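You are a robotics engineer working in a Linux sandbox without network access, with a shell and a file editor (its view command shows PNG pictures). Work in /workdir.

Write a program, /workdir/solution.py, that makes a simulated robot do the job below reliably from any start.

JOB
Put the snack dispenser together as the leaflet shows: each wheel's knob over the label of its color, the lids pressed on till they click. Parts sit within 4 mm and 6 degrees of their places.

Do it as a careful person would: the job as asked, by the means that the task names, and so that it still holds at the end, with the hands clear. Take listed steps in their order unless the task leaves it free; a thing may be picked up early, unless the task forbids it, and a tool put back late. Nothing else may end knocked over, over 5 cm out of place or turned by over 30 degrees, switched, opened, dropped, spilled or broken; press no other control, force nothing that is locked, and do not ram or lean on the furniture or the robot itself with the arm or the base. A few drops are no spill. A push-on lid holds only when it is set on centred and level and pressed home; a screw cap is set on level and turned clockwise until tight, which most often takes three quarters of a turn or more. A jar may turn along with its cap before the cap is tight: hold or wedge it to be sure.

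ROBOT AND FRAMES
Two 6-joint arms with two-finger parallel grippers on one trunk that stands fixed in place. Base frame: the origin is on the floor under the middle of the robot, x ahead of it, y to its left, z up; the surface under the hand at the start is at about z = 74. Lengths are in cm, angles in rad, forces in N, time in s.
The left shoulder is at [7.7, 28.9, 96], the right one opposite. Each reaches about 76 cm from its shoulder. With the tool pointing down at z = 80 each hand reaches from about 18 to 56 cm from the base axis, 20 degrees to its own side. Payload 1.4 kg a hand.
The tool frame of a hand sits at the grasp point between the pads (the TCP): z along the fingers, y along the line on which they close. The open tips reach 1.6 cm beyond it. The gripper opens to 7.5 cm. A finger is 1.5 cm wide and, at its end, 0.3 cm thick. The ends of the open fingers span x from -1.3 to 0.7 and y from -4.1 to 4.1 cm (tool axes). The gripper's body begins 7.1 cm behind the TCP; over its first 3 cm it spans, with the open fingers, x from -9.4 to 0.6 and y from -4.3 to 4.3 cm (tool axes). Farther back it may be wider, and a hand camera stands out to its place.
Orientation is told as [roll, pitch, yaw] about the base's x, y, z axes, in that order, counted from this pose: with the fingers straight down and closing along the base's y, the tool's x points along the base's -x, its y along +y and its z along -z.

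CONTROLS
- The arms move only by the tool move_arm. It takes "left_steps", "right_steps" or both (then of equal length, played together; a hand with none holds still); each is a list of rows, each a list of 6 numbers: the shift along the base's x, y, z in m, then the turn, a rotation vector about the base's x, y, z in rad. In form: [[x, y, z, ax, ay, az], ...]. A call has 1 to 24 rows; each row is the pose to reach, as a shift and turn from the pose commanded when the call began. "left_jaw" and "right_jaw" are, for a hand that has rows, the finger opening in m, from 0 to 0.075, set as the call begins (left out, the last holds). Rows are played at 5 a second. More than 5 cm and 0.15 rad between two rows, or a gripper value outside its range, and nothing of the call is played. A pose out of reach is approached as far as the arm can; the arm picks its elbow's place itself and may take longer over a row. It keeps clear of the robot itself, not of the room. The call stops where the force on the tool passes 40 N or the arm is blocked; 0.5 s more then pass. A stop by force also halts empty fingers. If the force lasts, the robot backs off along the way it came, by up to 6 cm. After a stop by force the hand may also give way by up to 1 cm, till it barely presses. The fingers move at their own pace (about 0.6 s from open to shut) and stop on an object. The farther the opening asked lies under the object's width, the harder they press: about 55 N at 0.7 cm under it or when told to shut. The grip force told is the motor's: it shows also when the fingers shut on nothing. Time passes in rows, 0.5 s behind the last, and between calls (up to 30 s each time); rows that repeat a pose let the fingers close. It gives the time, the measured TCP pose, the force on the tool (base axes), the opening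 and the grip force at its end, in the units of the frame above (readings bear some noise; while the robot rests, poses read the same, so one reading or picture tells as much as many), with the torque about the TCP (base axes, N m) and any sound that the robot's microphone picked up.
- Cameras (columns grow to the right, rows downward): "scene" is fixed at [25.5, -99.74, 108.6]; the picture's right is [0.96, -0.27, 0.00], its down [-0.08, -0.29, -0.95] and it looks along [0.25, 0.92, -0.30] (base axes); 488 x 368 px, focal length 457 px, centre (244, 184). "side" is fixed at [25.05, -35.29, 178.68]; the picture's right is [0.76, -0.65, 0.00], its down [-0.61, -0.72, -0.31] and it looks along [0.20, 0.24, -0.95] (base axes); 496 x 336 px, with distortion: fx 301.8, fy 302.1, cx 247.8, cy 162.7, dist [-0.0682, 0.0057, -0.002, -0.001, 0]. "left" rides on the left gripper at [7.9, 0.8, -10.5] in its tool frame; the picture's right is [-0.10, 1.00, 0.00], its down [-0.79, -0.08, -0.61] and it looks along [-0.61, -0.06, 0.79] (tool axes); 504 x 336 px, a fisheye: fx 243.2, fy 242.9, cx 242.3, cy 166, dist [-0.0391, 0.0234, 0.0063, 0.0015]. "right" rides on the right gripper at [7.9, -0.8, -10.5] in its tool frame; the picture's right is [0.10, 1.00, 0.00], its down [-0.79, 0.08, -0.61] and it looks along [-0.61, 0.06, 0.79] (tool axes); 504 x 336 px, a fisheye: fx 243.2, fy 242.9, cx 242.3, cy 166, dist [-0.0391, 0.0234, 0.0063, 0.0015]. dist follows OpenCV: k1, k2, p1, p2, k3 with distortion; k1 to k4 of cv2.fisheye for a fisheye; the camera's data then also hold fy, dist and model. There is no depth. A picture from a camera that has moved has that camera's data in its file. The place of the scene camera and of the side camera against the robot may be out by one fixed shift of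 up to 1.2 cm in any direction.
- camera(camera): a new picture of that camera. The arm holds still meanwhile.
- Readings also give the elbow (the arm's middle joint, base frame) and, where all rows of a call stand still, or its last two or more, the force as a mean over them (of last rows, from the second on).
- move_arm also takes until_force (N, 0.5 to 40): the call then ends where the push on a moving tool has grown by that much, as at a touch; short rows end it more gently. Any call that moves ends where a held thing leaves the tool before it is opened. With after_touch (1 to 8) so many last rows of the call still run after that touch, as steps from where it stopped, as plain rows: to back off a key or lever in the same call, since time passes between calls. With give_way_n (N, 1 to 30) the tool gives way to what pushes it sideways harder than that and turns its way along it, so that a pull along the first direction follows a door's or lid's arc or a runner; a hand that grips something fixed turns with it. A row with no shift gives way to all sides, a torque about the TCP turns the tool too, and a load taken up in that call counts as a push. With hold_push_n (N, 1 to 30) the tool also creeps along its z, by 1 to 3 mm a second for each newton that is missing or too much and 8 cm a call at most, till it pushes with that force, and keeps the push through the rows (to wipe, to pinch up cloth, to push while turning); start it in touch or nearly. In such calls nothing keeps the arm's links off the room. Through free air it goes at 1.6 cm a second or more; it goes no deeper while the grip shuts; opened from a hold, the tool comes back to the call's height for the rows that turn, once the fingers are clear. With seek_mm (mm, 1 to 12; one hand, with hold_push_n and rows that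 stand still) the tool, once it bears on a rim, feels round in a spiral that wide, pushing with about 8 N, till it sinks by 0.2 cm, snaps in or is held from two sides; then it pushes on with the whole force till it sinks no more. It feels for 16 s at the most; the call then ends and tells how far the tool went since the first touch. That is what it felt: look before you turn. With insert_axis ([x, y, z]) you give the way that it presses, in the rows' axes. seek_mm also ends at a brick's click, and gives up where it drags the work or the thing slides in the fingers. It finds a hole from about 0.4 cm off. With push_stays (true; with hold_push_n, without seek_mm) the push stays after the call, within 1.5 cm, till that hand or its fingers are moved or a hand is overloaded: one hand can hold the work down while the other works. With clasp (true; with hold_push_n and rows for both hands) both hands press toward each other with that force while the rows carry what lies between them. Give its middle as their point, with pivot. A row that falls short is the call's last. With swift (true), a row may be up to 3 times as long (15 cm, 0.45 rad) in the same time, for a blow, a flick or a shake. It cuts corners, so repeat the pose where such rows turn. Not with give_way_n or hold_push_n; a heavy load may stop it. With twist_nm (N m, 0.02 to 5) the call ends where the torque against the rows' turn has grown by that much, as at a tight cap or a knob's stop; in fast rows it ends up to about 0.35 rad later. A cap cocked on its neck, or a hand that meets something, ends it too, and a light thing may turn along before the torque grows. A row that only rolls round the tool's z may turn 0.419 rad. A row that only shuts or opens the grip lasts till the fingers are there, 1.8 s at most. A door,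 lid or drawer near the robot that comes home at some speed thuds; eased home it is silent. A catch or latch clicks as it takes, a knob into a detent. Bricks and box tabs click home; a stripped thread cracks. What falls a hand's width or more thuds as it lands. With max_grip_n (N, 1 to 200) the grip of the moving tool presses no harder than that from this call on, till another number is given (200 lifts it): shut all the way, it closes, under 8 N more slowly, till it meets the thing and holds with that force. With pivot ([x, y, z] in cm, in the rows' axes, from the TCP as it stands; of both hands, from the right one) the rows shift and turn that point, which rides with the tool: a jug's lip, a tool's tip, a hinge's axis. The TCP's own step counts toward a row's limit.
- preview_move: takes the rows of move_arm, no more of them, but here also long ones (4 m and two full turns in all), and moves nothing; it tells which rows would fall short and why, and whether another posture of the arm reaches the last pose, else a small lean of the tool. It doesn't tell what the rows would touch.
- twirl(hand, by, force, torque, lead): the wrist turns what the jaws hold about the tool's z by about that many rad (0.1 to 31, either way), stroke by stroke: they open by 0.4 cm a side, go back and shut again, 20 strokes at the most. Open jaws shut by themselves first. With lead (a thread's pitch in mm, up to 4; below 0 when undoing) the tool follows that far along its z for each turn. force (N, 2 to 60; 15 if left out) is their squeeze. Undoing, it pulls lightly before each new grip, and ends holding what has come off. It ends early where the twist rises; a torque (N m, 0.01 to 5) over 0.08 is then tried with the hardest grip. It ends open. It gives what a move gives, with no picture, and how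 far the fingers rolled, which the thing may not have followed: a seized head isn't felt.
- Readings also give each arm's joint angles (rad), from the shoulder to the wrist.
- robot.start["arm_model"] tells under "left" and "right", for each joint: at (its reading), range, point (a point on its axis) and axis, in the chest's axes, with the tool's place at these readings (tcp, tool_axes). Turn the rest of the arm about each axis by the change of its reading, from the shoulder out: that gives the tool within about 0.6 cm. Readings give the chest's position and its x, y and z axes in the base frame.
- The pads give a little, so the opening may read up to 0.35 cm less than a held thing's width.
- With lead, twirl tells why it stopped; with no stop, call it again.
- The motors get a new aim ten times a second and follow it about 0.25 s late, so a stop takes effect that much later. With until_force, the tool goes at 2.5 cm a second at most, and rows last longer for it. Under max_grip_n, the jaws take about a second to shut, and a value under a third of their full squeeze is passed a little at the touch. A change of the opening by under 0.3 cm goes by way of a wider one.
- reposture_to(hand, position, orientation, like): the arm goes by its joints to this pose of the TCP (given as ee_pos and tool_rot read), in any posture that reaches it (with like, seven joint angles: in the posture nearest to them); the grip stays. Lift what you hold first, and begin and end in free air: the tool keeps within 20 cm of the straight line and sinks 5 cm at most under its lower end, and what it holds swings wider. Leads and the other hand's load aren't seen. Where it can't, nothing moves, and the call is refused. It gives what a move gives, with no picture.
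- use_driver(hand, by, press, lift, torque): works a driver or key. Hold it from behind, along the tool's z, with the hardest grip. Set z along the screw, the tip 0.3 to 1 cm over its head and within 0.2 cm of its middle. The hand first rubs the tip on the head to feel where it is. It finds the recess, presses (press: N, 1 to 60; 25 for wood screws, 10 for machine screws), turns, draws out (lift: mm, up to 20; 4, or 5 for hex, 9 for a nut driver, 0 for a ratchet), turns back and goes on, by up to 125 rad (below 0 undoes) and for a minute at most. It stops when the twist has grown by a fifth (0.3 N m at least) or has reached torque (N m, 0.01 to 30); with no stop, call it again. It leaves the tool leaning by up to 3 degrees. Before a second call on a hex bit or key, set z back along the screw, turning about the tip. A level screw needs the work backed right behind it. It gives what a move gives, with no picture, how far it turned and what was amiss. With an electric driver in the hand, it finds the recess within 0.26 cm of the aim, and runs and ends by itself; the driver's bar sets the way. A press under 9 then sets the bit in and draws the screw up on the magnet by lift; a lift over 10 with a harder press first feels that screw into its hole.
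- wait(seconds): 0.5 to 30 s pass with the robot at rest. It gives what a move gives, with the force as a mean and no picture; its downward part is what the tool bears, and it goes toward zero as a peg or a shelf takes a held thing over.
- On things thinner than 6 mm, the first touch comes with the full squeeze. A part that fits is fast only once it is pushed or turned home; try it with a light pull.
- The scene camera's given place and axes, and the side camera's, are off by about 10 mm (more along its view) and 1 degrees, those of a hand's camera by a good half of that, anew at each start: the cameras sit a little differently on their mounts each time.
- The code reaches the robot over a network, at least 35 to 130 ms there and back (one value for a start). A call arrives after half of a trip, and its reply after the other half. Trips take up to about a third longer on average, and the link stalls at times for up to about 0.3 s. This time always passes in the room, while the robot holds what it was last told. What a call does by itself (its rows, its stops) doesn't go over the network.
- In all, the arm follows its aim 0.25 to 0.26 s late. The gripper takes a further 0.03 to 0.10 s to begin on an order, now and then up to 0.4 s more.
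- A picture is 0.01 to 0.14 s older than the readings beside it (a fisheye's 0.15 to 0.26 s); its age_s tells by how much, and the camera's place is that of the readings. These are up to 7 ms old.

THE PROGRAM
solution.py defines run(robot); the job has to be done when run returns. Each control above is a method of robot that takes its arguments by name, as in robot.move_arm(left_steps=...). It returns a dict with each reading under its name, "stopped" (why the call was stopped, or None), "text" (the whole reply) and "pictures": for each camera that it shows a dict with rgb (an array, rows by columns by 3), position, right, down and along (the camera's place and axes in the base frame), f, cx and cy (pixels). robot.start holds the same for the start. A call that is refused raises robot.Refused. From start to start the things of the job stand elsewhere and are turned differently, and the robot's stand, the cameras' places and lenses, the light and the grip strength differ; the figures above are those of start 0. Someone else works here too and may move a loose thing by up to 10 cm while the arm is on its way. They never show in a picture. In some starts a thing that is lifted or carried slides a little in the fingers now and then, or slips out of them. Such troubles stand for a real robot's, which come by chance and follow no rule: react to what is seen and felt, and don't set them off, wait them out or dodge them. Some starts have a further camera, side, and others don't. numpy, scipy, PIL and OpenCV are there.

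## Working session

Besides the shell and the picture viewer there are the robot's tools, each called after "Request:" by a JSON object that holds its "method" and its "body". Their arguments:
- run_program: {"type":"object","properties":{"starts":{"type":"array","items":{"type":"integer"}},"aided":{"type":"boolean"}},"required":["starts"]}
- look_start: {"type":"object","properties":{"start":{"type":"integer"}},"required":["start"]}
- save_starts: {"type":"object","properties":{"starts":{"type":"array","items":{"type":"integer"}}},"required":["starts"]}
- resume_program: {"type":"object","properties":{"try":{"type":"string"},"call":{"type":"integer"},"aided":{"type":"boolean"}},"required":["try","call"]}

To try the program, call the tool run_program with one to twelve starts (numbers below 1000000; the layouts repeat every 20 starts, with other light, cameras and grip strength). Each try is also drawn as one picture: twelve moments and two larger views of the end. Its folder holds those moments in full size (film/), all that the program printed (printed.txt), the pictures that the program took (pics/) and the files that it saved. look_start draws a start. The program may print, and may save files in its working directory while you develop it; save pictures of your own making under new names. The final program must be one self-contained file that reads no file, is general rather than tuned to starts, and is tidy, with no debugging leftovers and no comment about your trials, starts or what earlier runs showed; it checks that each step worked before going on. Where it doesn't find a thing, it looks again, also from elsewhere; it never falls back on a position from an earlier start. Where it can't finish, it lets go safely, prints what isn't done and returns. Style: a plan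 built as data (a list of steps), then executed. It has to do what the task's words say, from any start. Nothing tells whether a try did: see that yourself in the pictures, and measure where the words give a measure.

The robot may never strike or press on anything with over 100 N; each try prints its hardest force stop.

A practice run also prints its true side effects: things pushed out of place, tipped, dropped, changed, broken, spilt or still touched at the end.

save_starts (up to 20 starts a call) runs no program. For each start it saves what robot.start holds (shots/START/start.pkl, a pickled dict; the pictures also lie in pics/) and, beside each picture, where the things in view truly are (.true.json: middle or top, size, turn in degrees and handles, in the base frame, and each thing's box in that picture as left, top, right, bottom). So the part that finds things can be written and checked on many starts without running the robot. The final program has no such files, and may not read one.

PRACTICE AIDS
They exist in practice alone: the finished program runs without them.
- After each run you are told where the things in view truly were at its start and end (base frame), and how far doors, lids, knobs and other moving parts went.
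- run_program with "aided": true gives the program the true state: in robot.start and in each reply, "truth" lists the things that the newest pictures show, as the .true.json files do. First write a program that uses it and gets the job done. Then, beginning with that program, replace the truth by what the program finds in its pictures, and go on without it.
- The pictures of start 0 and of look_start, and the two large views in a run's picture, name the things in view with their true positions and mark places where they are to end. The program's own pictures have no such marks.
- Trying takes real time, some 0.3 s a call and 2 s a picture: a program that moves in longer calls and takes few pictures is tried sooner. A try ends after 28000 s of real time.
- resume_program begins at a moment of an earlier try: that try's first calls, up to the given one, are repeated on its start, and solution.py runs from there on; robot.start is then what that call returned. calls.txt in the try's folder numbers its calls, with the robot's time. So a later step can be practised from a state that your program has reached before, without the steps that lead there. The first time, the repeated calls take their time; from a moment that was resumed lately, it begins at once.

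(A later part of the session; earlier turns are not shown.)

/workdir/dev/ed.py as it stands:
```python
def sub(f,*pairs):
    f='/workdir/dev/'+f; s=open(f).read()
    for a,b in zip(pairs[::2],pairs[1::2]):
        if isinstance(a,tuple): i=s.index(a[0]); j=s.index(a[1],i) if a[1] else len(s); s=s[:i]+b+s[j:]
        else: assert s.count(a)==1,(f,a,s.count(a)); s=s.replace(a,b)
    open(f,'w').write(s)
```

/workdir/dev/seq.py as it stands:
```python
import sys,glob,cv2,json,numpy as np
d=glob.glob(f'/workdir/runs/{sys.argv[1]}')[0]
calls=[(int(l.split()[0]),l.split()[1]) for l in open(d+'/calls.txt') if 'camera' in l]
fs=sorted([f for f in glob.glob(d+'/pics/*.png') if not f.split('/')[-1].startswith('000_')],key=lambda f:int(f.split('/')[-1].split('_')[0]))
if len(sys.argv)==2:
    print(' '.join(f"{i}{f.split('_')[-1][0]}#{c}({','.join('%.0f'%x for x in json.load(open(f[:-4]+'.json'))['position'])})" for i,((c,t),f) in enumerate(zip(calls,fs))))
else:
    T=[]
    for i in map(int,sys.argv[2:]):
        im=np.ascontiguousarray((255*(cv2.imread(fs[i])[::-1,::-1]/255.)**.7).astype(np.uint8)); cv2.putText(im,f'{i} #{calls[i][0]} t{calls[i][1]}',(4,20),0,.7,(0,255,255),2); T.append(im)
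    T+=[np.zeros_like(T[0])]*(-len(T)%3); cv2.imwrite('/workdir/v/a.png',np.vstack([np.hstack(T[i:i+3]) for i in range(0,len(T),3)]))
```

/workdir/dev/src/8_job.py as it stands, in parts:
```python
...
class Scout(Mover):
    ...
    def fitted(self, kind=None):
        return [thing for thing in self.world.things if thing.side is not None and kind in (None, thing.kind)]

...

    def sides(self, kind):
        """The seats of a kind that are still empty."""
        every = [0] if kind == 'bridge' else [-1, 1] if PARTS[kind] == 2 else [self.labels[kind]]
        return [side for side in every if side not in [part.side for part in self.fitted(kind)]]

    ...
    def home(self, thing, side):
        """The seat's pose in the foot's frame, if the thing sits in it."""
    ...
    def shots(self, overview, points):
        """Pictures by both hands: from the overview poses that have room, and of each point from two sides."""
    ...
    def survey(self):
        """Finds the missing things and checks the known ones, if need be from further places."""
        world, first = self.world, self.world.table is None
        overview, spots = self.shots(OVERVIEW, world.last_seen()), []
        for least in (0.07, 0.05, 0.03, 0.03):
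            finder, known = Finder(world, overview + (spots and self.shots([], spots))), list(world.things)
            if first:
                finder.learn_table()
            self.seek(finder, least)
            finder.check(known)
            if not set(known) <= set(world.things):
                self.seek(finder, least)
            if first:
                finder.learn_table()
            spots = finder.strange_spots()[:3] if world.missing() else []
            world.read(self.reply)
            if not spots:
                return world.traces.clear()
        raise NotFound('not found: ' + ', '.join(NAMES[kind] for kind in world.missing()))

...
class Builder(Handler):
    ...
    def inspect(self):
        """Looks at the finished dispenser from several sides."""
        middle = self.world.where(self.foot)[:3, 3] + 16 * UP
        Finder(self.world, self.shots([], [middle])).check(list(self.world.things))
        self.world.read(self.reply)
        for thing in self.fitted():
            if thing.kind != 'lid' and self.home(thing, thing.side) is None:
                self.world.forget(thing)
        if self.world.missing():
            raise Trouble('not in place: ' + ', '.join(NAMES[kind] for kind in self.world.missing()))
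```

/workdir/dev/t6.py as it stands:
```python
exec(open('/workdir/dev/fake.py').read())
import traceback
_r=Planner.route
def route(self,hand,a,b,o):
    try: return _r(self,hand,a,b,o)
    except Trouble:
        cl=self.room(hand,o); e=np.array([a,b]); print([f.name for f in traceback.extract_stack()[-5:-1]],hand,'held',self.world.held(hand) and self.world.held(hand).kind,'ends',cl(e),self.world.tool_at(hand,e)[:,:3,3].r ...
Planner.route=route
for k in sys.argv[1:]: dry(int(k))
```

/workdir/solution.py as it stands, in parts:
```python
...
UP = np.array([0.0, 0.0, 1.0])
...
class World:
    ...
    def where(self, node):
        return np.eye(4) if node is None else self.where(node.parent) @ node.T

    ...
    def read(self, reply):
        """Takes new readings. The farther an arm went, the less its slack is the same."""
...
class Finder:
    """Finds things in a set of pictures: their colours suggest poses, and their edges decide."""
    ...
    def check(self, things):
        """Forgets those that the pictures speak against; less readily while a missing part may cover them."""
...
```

View /workdir/v/a.png

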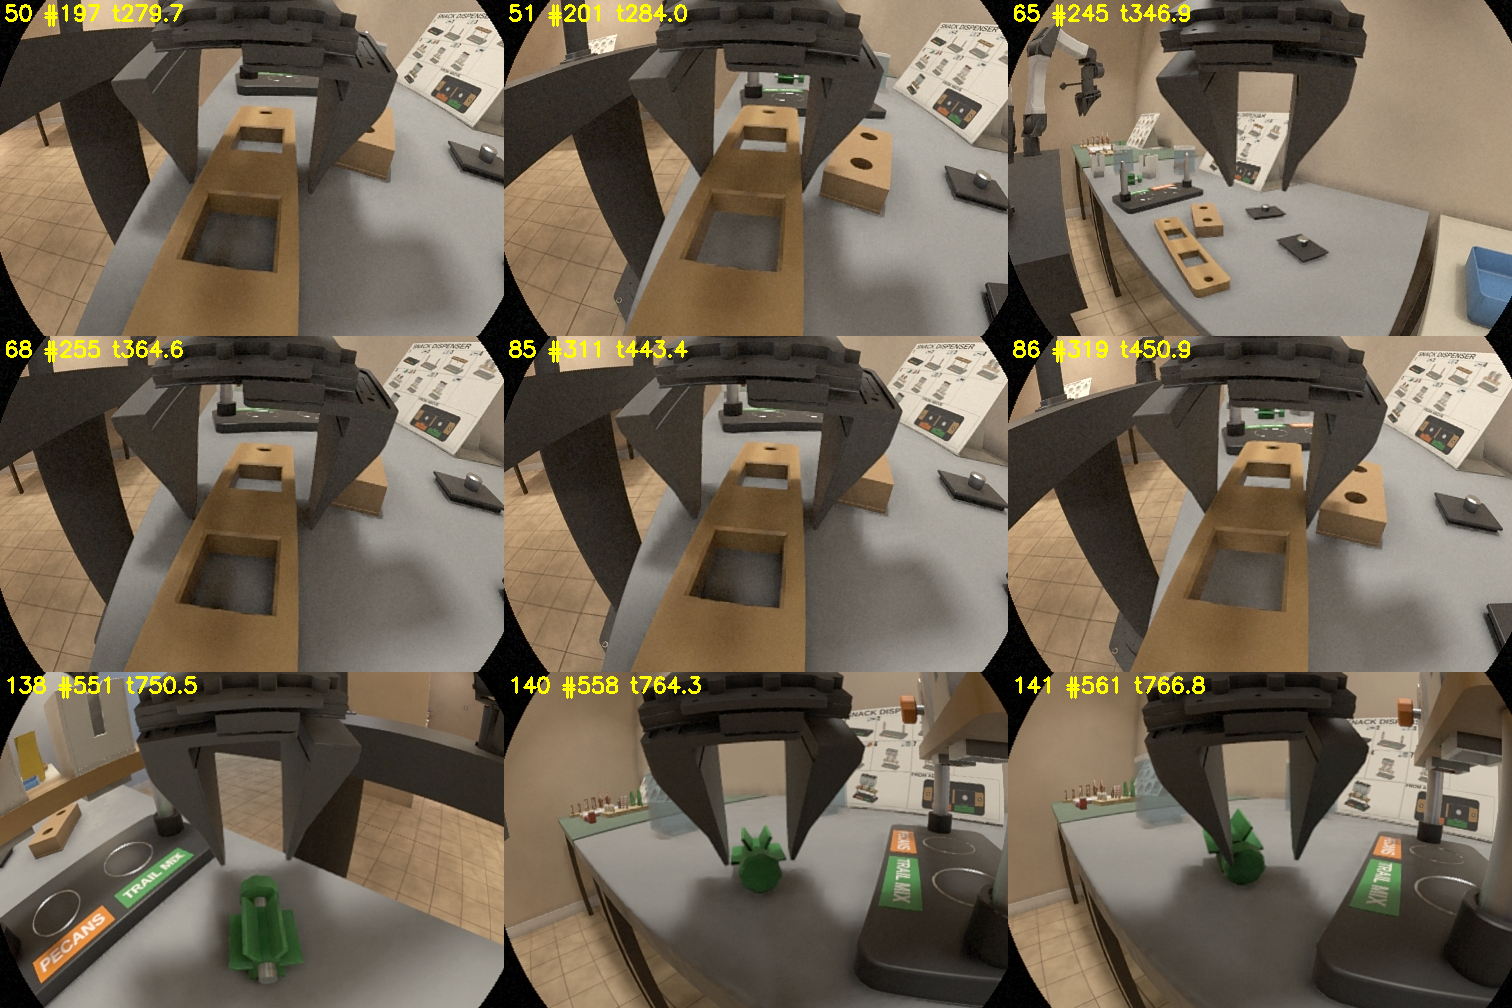

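```bash
cd /workdir/dev; cat src/[1-9]*.py | cmp - ../solution.py && echo "src == solution"; cmp ../solution.py /tmp/final_v2.py && echo "solution == v2"; grep -n "finder.check\|\.check(" src/*.py; grep -n "def see\b" -A42 src/4_world.py; grep -n "def hiders" -A8 src/4_world.py; grep -n "def margin" -A12 src/*.py | head -40; cat mk.sh
```

```text
src == solution
solution == v2
src/8_job.py:137:            finder.check(known)
src/8_job.py:642:        Finder(self.world, self.shots([], [middle])).check(list(self.world.things))
214:    def see(self, hand, view, thing, slips):
215-        """Fits one thing and updates the state. A slip is a spread by which it may have moved unseen."""
216-        camera = self.arms[hand].camera
217-        view.T = self.where(camera)
218-        T, A = self.between(thing, camera)
219-        known, axes, hiders = A @ self.P @ A.T, A[:, thing.span], self.hiders(thing)
220-        fit = None
221-        for slip in slips:
222-            loose = known + axes @ slip @ axes.T
223-            fit = view.fit(thing.shape, T, loose, hiders)
224-            if fit is None or fit.count < 10:
225-                return None
226-            if margin(thing, fit) > 0:
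227-                if likelihood(loose, fit) > likelihood(known, fit) + 3:
228-                    self.loosen(thing, slip)
229-                self.update(A, fit.info, fit.pull)
230-                break
231-        return fit
232-
233-
234-def both_ways(T):
235-    return np.kron(np.eye(2), T[:3, :3])
236-
237-
238-def likelihood(spread, fit):
239-    M = np.eye(6) + fit.info @ spread
240-    return 0.5 * fit.pull @ spread @ np.linalg.solve(M, fit.pull) - 0.5 * np.linalg.slogdet(M)[1]
241-
242-
243-def margin(thing, fit):
244-    """By how much more of a thing's edges were found than chance would give. Long straight edges match easily."""
245-    return fit.support - (0.47 if thing.kind in ('foot', 'bridge', 'block') else 0.36) - 0.9 / np.sqrt(fit.count)
202:    def hiders(self, but=None):
203-        return self.hands() + [(thing.shape, self.where(thing)) for thing in self.things if thing is not but]
204-
205-    def see_fingers(self, hand, view):
206-        arm = self.arms[hand]
207-        if self.widths[hand] > 1.8 and not self.held(hand):
208-            view.T = self.where(arm.camera)
209-            T, A = self.between(arm.tool, arm.camera)
210-            fit = view.fit(finger_outline(round(self.widths[hand], 2)), T, A @ self.P @ A.T, [])
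src/4_world.py:243:def margin(thing, fit):
src/4_world.py-244-    """By how much more of a thing's edges were found than chance would give. Long straight edges match easily."""
src/4_world.py-245-    return fit.support - (0.47 if thing.kind in ('foot', 'bridge', 'block') else 0.36) - 0.9 / np.sqrt(fit.count)
--
src/7_find.py:165:    def margins(self, world, thing, most=None):
src/7_find.py-166-        """Fits a thing in the pictures that show it best. Gives the margins of the first four fits."""
src/7_find.py-167-        clarity = [shot.view.edges(thing.shape, world.where(thing), world.hiders(thing)).weights.sum()
src/7_find.py-168-                   for shot in self.replay(world, self.shots)]
src/7_find.py-169-        slip, margins = 0.3 * world.SEATED if thing.parent else 0.1 * world.NUDGED, []
src/7_find.py-170-        for shot in self.replay(world, [self.shots[k] for k in np.argsort(clarity)[::-1][:most]]):
src/7_find.py-171-            fit = world.see(shot.hand, shot.view, thing, [slip])
src/7_find.py-172-            margins += [margin(thing, fit)] if fit else []
src/7_find.py-173-            if len(margins) == 2 and max(margins) < -0.03:
src/7_find.py-174-                break
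src/7_find.py-175-        return margins[:4]
src/7_find.py-176-
src/7_find.py-177-    def check(self, things):
#!/bin/bash
cd /workdir/dev; cat src/[1-9]*.py tools.py log.py "$@" > ../solution.py
```

```bash
cd /workdir/dev; python3 - <<'E'
from ed import sub
sub('src/8_job.py',
'''    def sides(self, kind):
''',
'''    def in_sight(self):
        """The things that pictures can check. A wheel under a canister is mostly hidden, and cannot come out."""
        covered = [part.side for part in self.fitted('canister')]
        return [thing for thing in self.world.things if thing.kind not in self.labels or thing.side not in covered]

    def sides(self, kind):
''',
'''self.shots([], spots))), list(world.things)
''','''self.shots([], spots))), self.in_sight()
''',
'''        middle = self.world.where(self.foot)[:3, 3] + 16 * UP
        Finder(self.world, self.shots([], [middle])).check(list(self.world.things))
        self.world.read(self.reply)
        for thing in self.fitted():
            if thing.kind != 'lid' and self.home(thing, thing.side) is None:
''','''        middle, things = self.world.where(self.foot)[:3, 3] + 16 * UP, self.in_sight()
        Finder(self.world, self.shots([], [middle])).check(things)
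        self.world.read(self.reply)
        for thing in self.fitted():
            if thing in things and thing.kind != 'lid' and self.home(thing, thing.side) is None:
''')
E
cat src/[1-9]*.py > ../solution.py; cp ../solution.py /tmp/final_v3.py; python3 lint.py ../solution.py; diff /tmp/final_v2.py ../solution.py; cd /workdir; OMP_NUM_THREADS=1 python3 dev/t6.py 3 17 | cut -c1-200
```

```text
2391 lines; long: []
1728a1729,1733
>     def in_sight(self):
>         """The things that pictures can check. A wheel under a canister is mostly hidden, and cannot come out."""
>         covered = [part.side for part in self.fitted('canister')]
>         return [thing for thing in self.world.things if thing.kind not in self.labels or thing.side not in covered]
> 
1820c1825
<             finder, known = Finder(world, overview + (spots and self.shots([], spots))), list(world.things)
---
>             finder, known = Finder(world, overview + (spots and self.shots([], spots))), self.in_sight()
2328,2329c2333,2334
<         middle = self.world.where(self.foot)[:3, 3] + 16 * UP
<         Finder(self.world, self.shots([], [middle])).check(list(self.world.things))
---
>         middle, things = self.world.where(self.foot)[:3, 3] + 16 * UP, self.in_sight()
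>         Finder(self.world, self.shots([], [middle])).check(things)
2332c2337
<             if thing.kind != 'lid' and self.home(thing, thing.side) is None:
---
>             if thing in things and thing.kind != 'lid' and self.home(thing, thing.side) is None:
3 ok 21s sim547 e19 fooR30>(51,1,-108) fooL30>(44,1,-78) legR30 legR20 briL30 chuL40 chuL10 oraL15>T oraL37 greL39 canL50 canL40 lidR40 lidR40
17 ok 19s sim500 e23 legR30 legR20 briR10 chuL50 chuL70 oraR39 greR30>T greL44 canL60 canL55p lidR40 lidR40
```

Request:
{"method": "run_program", "body": {"starts": [229]}}

```text
start 229: the program ran to its end; ended at 1153 s after 829 calls; force stops 0; side effects: none; picture: runs/033_start229/film.png
truly, at the start (base frame, cm): dispenser foot middle [52.0, 8.5, 75.9], turned -91.0 degrees; bridge board middle [36.5, 2.7, 74.8], turned 70.0 degrees; steel leg middle [54.1, -10.7, 79.6], turned -63.0 degrees; chute middle [52.0, 28.6, 78.4], turned -154.0 degrees; orange paddle wheel middle [50.9, 39.9, 75.6], turned 172.0 degrees; clear canister middle [67.1, 13.8, 79.6], turned 128.0 degrees; steel leg middle [57.3, -16.9, 79.6], turned -63.0 degrees; chute middle [46.6, 49.9, 78.4], turned -175.0 degrees; green paddle wheel middle [41.0, 38.8, 75.9], turned -177.0 degrees; clear canister middle [66.2, 31.1, 79.6], turned 88.0 degrees; canister lid middle [38.6, -19.9, 75.3], turned -69.0 degrees; canister lid middle [39.7, -32.5, 75.3], turned 114.0 degrees; packing block middle [55.7, -13.8, 75.3], turned -63.0 degrees
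truly, at the end (base frame, cm): dispenser foot middle [38.4, 5.7, 75.9], turned -35.0 degrees; bridge board middle [38.4, 5.7, 84.9], turned 145.0 degrees; steel leg middle [47.2, -0.4, 80.8], turned -27.0 degrees; chute middle [34.5, 8.4, 87.7], turned 145.0 degrees; orange paddle wheel middle [34.0, 7.7, 88.5], turned -35.0 degrees; clear canister middle [34.5, 8.4, 96.5], turned 146.0 degrees; steel leg middle [29.5, 11.9, 80.8], turned 47.0 degrees; chute middle [42.3, 3.1, 87.7], turned 145.0 degrees; green paddle wheel middle [41.8, 2.5, 88.5], turned -35.0 degrees; clear canister middle [42.3, 3.1, 96.5], turned -35.0 degrees; canister lid middle [42.3, 3.1, 102.8], turned -35.0 degrees; canister lid middle [34.5, 8.4, 102.8], turned 146.0 degrees
Trouble: the dispenser is not where it was
Trouble: the canister is not where it was
The dispenser is assembled.
```

```bash
cd /workdir/dev; cmp ../solution.py /tmp/final_v3.py && echo "solution == v3"; python3 seq.py 033_start229 | tr ' ' '\n' | sed -n 12,215p | tr '\n' ' '
```

```text
solution == v3
11r#37(22,-30,107) 12l#41(43,15,86) 13l#44(42,14,83) 14l#47(42,13,81) 15l#51(42,13,84) 16l#56(32,38,85) 17l#62(32,36,86) 18l#66(45,28,91) 19l#69(45,28,88) 20l#72(46,27,86) 21l#78(39,25,86) 22l#82(33,22,85) 23l#86(27,17,85) 24l#90(23,11,86) 25l#94(22,10,91) 26r#99(41,-15,91) 27r#102(42,-15,89) 28r#105(43,-15,87) 29r#110(43,-15,90) 30r#114(42,-12,92) 31l#116(42,20,85) 32r#119(42,-12,91) 33l#121(42,20,85) 34r#134(43,-12,88) 35r#138(42,-13,91) 36l#140(42,20,85) 37r#144(44,-22,91) 38r#147(45,-22,88) 39r#150(46,-22,86) 40r#155(46,-22,90) 41r#160(30,0,92) 42l#162(47,41,97) 43r#165(30,0,91) 44l#167(47,41,97) 45r#178(28,1,89) 46r#183(28,-0,91) 47l#185(51,33,94) 48r#190(20,7,91) 49r#201(19,9,88) 50l#205(19,45,109) 51l#208(29,20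,109) 52l#211(37,18,107) 53l#214(38,40,107) 54l#217(32,51,108) 55l#220(22,32,107) 56r#223(19,-43,110) 57r#226(29,-20,110) 58r#229(37,-17,108) 59r#232(37,-40,107) 60r#235(31,-50,108) 61r#238(23,-30,108) 62r#243(47,-14,86) 63r#246(46,-12,83) 64r#249(45,-12,81) 65r#253(46,-12,84) 66r#258(50,-34,98) 67r#264(49,-38,98) 68r#268(41,-27,93) 69r#271(42,-27,90) 70r#274(42,-27,88) 71r#283(42,-27,92) 72r#288(24,2,94) 73l#290(27,49,88) 74r#293(25,2,93) 75l#295(27,49,88) 76r#304(25,2,90) 77r#308(24,1,94) 78l#310(27,49,88) 79l#316(32,41,90) 80l#319(32,41,87) 81l#322(32,41,85) 82l#326(32,41,88) 83l#331(31,12,98) 84r#333(40,-20,92) 85l#336(31,12,97) 86r#338(40,-20,92) 87l#347(31,12,94) 88l#351(30,12,99) 89r#353(40,-20,92) 90l#357(34,51,93) 91l#360(35,51,90) 92l#363(35,51,88) 93l#369(35,51,91) 94l#374(34,10,102) 95r#376(41,-22,92) 96l#379(34,10,102) 97r#381(41,-22,92) 98l#392(34,10,98) 99l#396(33,10,102) 100r#398(41,-22,92) 101l#403(47,40,93) 102l#406(48,40,91) 103l#409(48,39,88) 104l#413(48,39,91) 105l#417(42,16,102) 106r#419(46,-18,101) 107l#422(42,16,101) 108r#424(46,-18,101) 109l#433(42,16,97) 110l#437(43,17,102) 111r#439(46,-18,101) 112l#445(48,36,92) 113l#448(48,36,89) 114l#451(48,36,87) 115l#455(48,36,90) 116l#461(38,11,106) 117r#463(50,-13,101) 118l#466(37,10,106) 119r#468(50,-13,101) 120l#481(37,10,99) 121l#485(37,10,104) 122r#487(50,-13,101) 123l#493(42,34,92) 124l#496(42,35,89) 125l#499(41,35,87) 126l#503(41,35,90) 127l#509(44,6,107) 128r#511(48,-29,102) 129l#514(44,6,106) 130r#516(48,-29,102) 131l#529(44,6,100) 132l#533(44,6,104) 133r#535(48,-29,102) 134l#541(58,27,88) 135l#544(59,26,86) 136l#547(60,25,84) 137l#555(60,25,87) 138l#560(25,16,105) 139r#562(47,-20,100) 140l#565(23,16,101) 141r#567(47,-20,100) 142l#580(25,16,101) 143l#584(22,18,104) 144r#586(47,-20,100) 145l#591(50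,29,91) 146l#594(52,29,88) 147l#597(53,29,86) 148l#604(53,29,90) 149l#607(42,40,90) 150l#614(41,43,91) 151l#619(38,24,93) 152l#625(19,45,109) 153l#628(37,18,107) 154l#631(38,41,107) 155l#634(32,51,108) 156l#637(22,32,107) 157l#640(24,59,96) 158l#643(39,20,101) 159r#646(19,-43,109) 160r#649(29,-20,110) 161r#652(37,-17,108) 162r#655(37,-39,108) 163r#658(31,-49,108) 164r#661(22,-30,108) 165l#665(45,24,93) 166l#668(45,24,90) 167l#671(46,25,88) 168l#678(46,25,92) 169l#683(33,11,108) 170r#685(41,-34,101) 171l#688(36,11,109) 172r#690(41,-34,101) 173l#704(33,11,105) 174l#708(32,12,109) 175r#710(41,-34,101) 176r#715(31,-46,84) 177r#718(32,-45,81) 178r#721(33,-44,80) 179r#726(33,-44,83) 180r#730(35,-5,109) 181r#733(35,-5,108) 182r#748(36,-5,106) 183r#752(35,-5,107) 184r#762(35,-5,106) 185r#766(35,-9,109) 186r#770(24,-27,84) 187r#773(25,-26,82) 188r#776(27,-26,80) 189r#783(27,-26,83) 190r#788(36,-9,110) 191l#790(47,28,109) 192r#793(36,-9,108) 193l#795(47,28,109) 194r#803(36,-9,107) 195r#807(35,-11,111) 196l#809(47,28,109) 197l#813(19,45,109) 198l#816(50,28,97) 199l#819(50,28,97) 200r#822(19,-43,109) 201r#825(48,-24,98) 202r#828(48,-24,98) 
```

View /workdir/runs/033_start229/film.png

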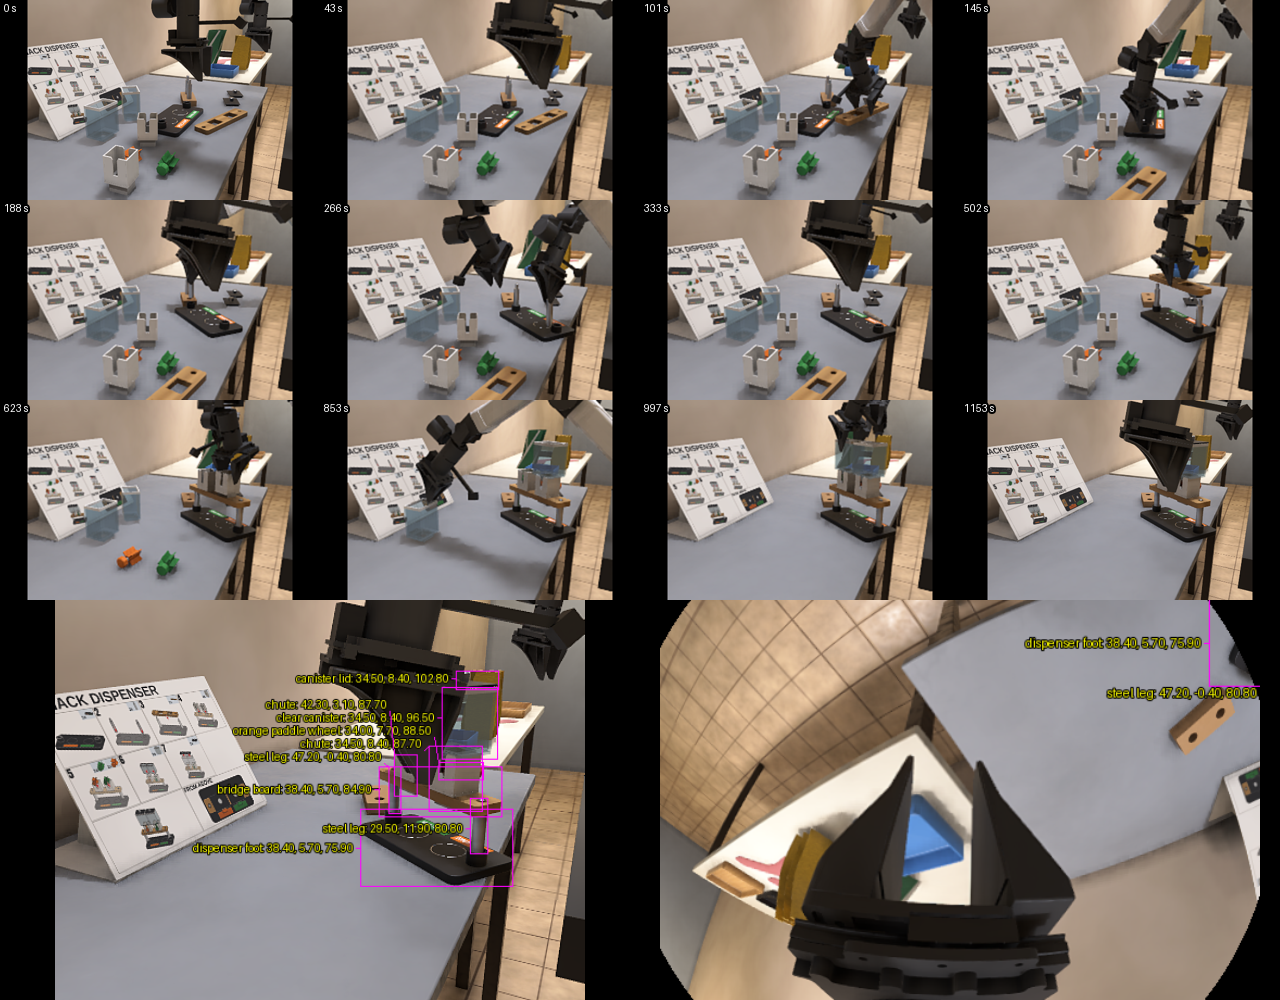

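```bash
cd /workdir/dev; python3 seq.py 033_start229 41 42 43 44 45 46 47 48 49; sed -n '156,204p' ../runs/033_start229/calls.txt | tr '\n' ';'
```

```text
156 239.3 s move_arm;157 240.1 s move_arm;158 244.3 s move_arm;159 245.1 s move_arm;160 245.2 s camera;161 246.2 s move_arm;162 246.3 s camera;163 248.0 s move_arm;164 248.8 s move_arm;165 248.8 s camera;166 249.8 s move_arm;167 249.9 s camera;168 251.0 s move_arm;169 251.8 s move_arm;170 252.6 s move_arm;171 253.4 s move_arm;172 254.2 s move_arm;173 255.1 s move_arm;174 256.1 s move_arm;175 257.3 s move_arm;176 258.7 s move_arm;177 259.5 s move_arm;178 259.6 s camera;179 261.5 s move_arm;180 262.9 s move_arm;181 264.3 s move_arm;182 265.1 s move_arm;183 265.2 s camera;184 266.2 s move_arm;185 266.3 s camera;186 271.1 s move_arm;187 277.3 s move_arm;188 282.5 s move_arm;189 283.3 s move_arm;190 283.4 s camera;191 286.1 s move_arm;192 286.9 s move_arm;193 287.7 s move_arm;194 288.5 s move_arm;195 289.2 s move_arm;196 290.1 s move_arm;197 292.1 s move_arm;198 293.7 s move_arm;199 295.9 s move_arm;200 296.7 s move_arm;201 296.8 s camera;202 298.4 s move_arm;203 302.6 s move_arm;204 303.4 s move_arm;
```

View /workdir/v/a.png

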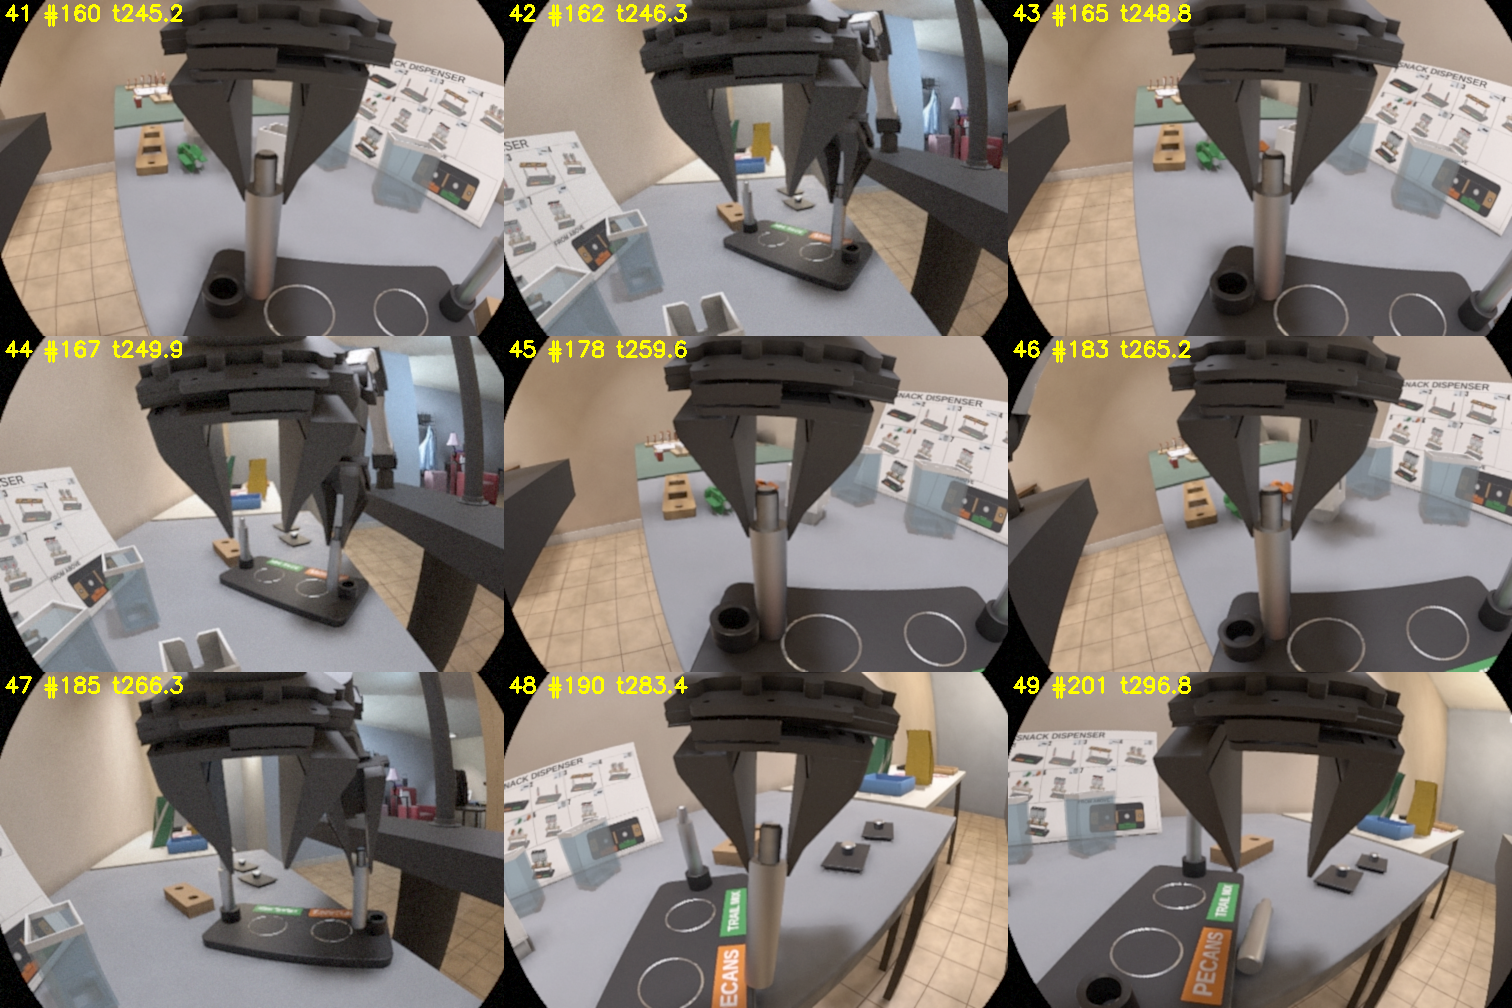

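```bash
cd /workdir/dev; python3 seq.py 033_start229 25 30 31 34 35 36 37 39 40; sed -n '134,160p' ../runs/033_start229/calls.txt | tr '\n' ';'; echo; cat lib.py | head -60; ls
```

```text
134 207.7 s camera;135 209.4 s move_arm;136 211.6 s move_arm;137 212.4 s move_arm;138 212.5 s camera;139 213.5 s move_arm;140 213.6 s camera;141 217.9 s move_arm;142 221.7 s move_arm;143 222.5 s move_arm;144 222.6 s camera;145 224.6 s move_arm;146 225.3 s move_arm;147 225.4 s camera;148 227.1 s move_arm;149 227.9 s move_arm;150 227.9 s camera;151 228.9 s move_arm;152 230.5 s move_arm;153 232.3 s move_arm;154 233.1 s move_arm;155 233.2 s camera;156 239.3 s move_arm;157 240.1 s move_arm;158 244.3 s move_arm;159 245.1 s move_arm;160 245.2 s camera;
import pickle,glob,time,sys,os
exec(''.join(open(f).read() for f in sorted(glob.glob('/workdir/dev/src/[1-9]*.py'))))
exec(open('/workdir/dev/tools.py').read())
P.pkl
all.sh
am.py
am2.py
ba.py
base0.py
c1.py
cams.pkl
crop.py
d1.py
drop.py
ed.py
endsheet.py
endsheet2.py
ex1.py
ex2.py
ex3.py
ex4.py
fake.py
fing.py
lg.sh
lib.py
lint.py
log.py
meas.py
mk.sh
par.sh
phys.py
pick.py
r1.py
r2.py
r3.py
res.py
rp.py
seq.py
sh.py
src
t1.py
t10.py
t11.py
t2.py
t3.py
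t4.py
t5.py
t6.py
t7.py
t8.py
t9.py
tools.py
tr.sh
vis0.py
x1.py
x2.py
x3.py
x4.py
x5.py
```

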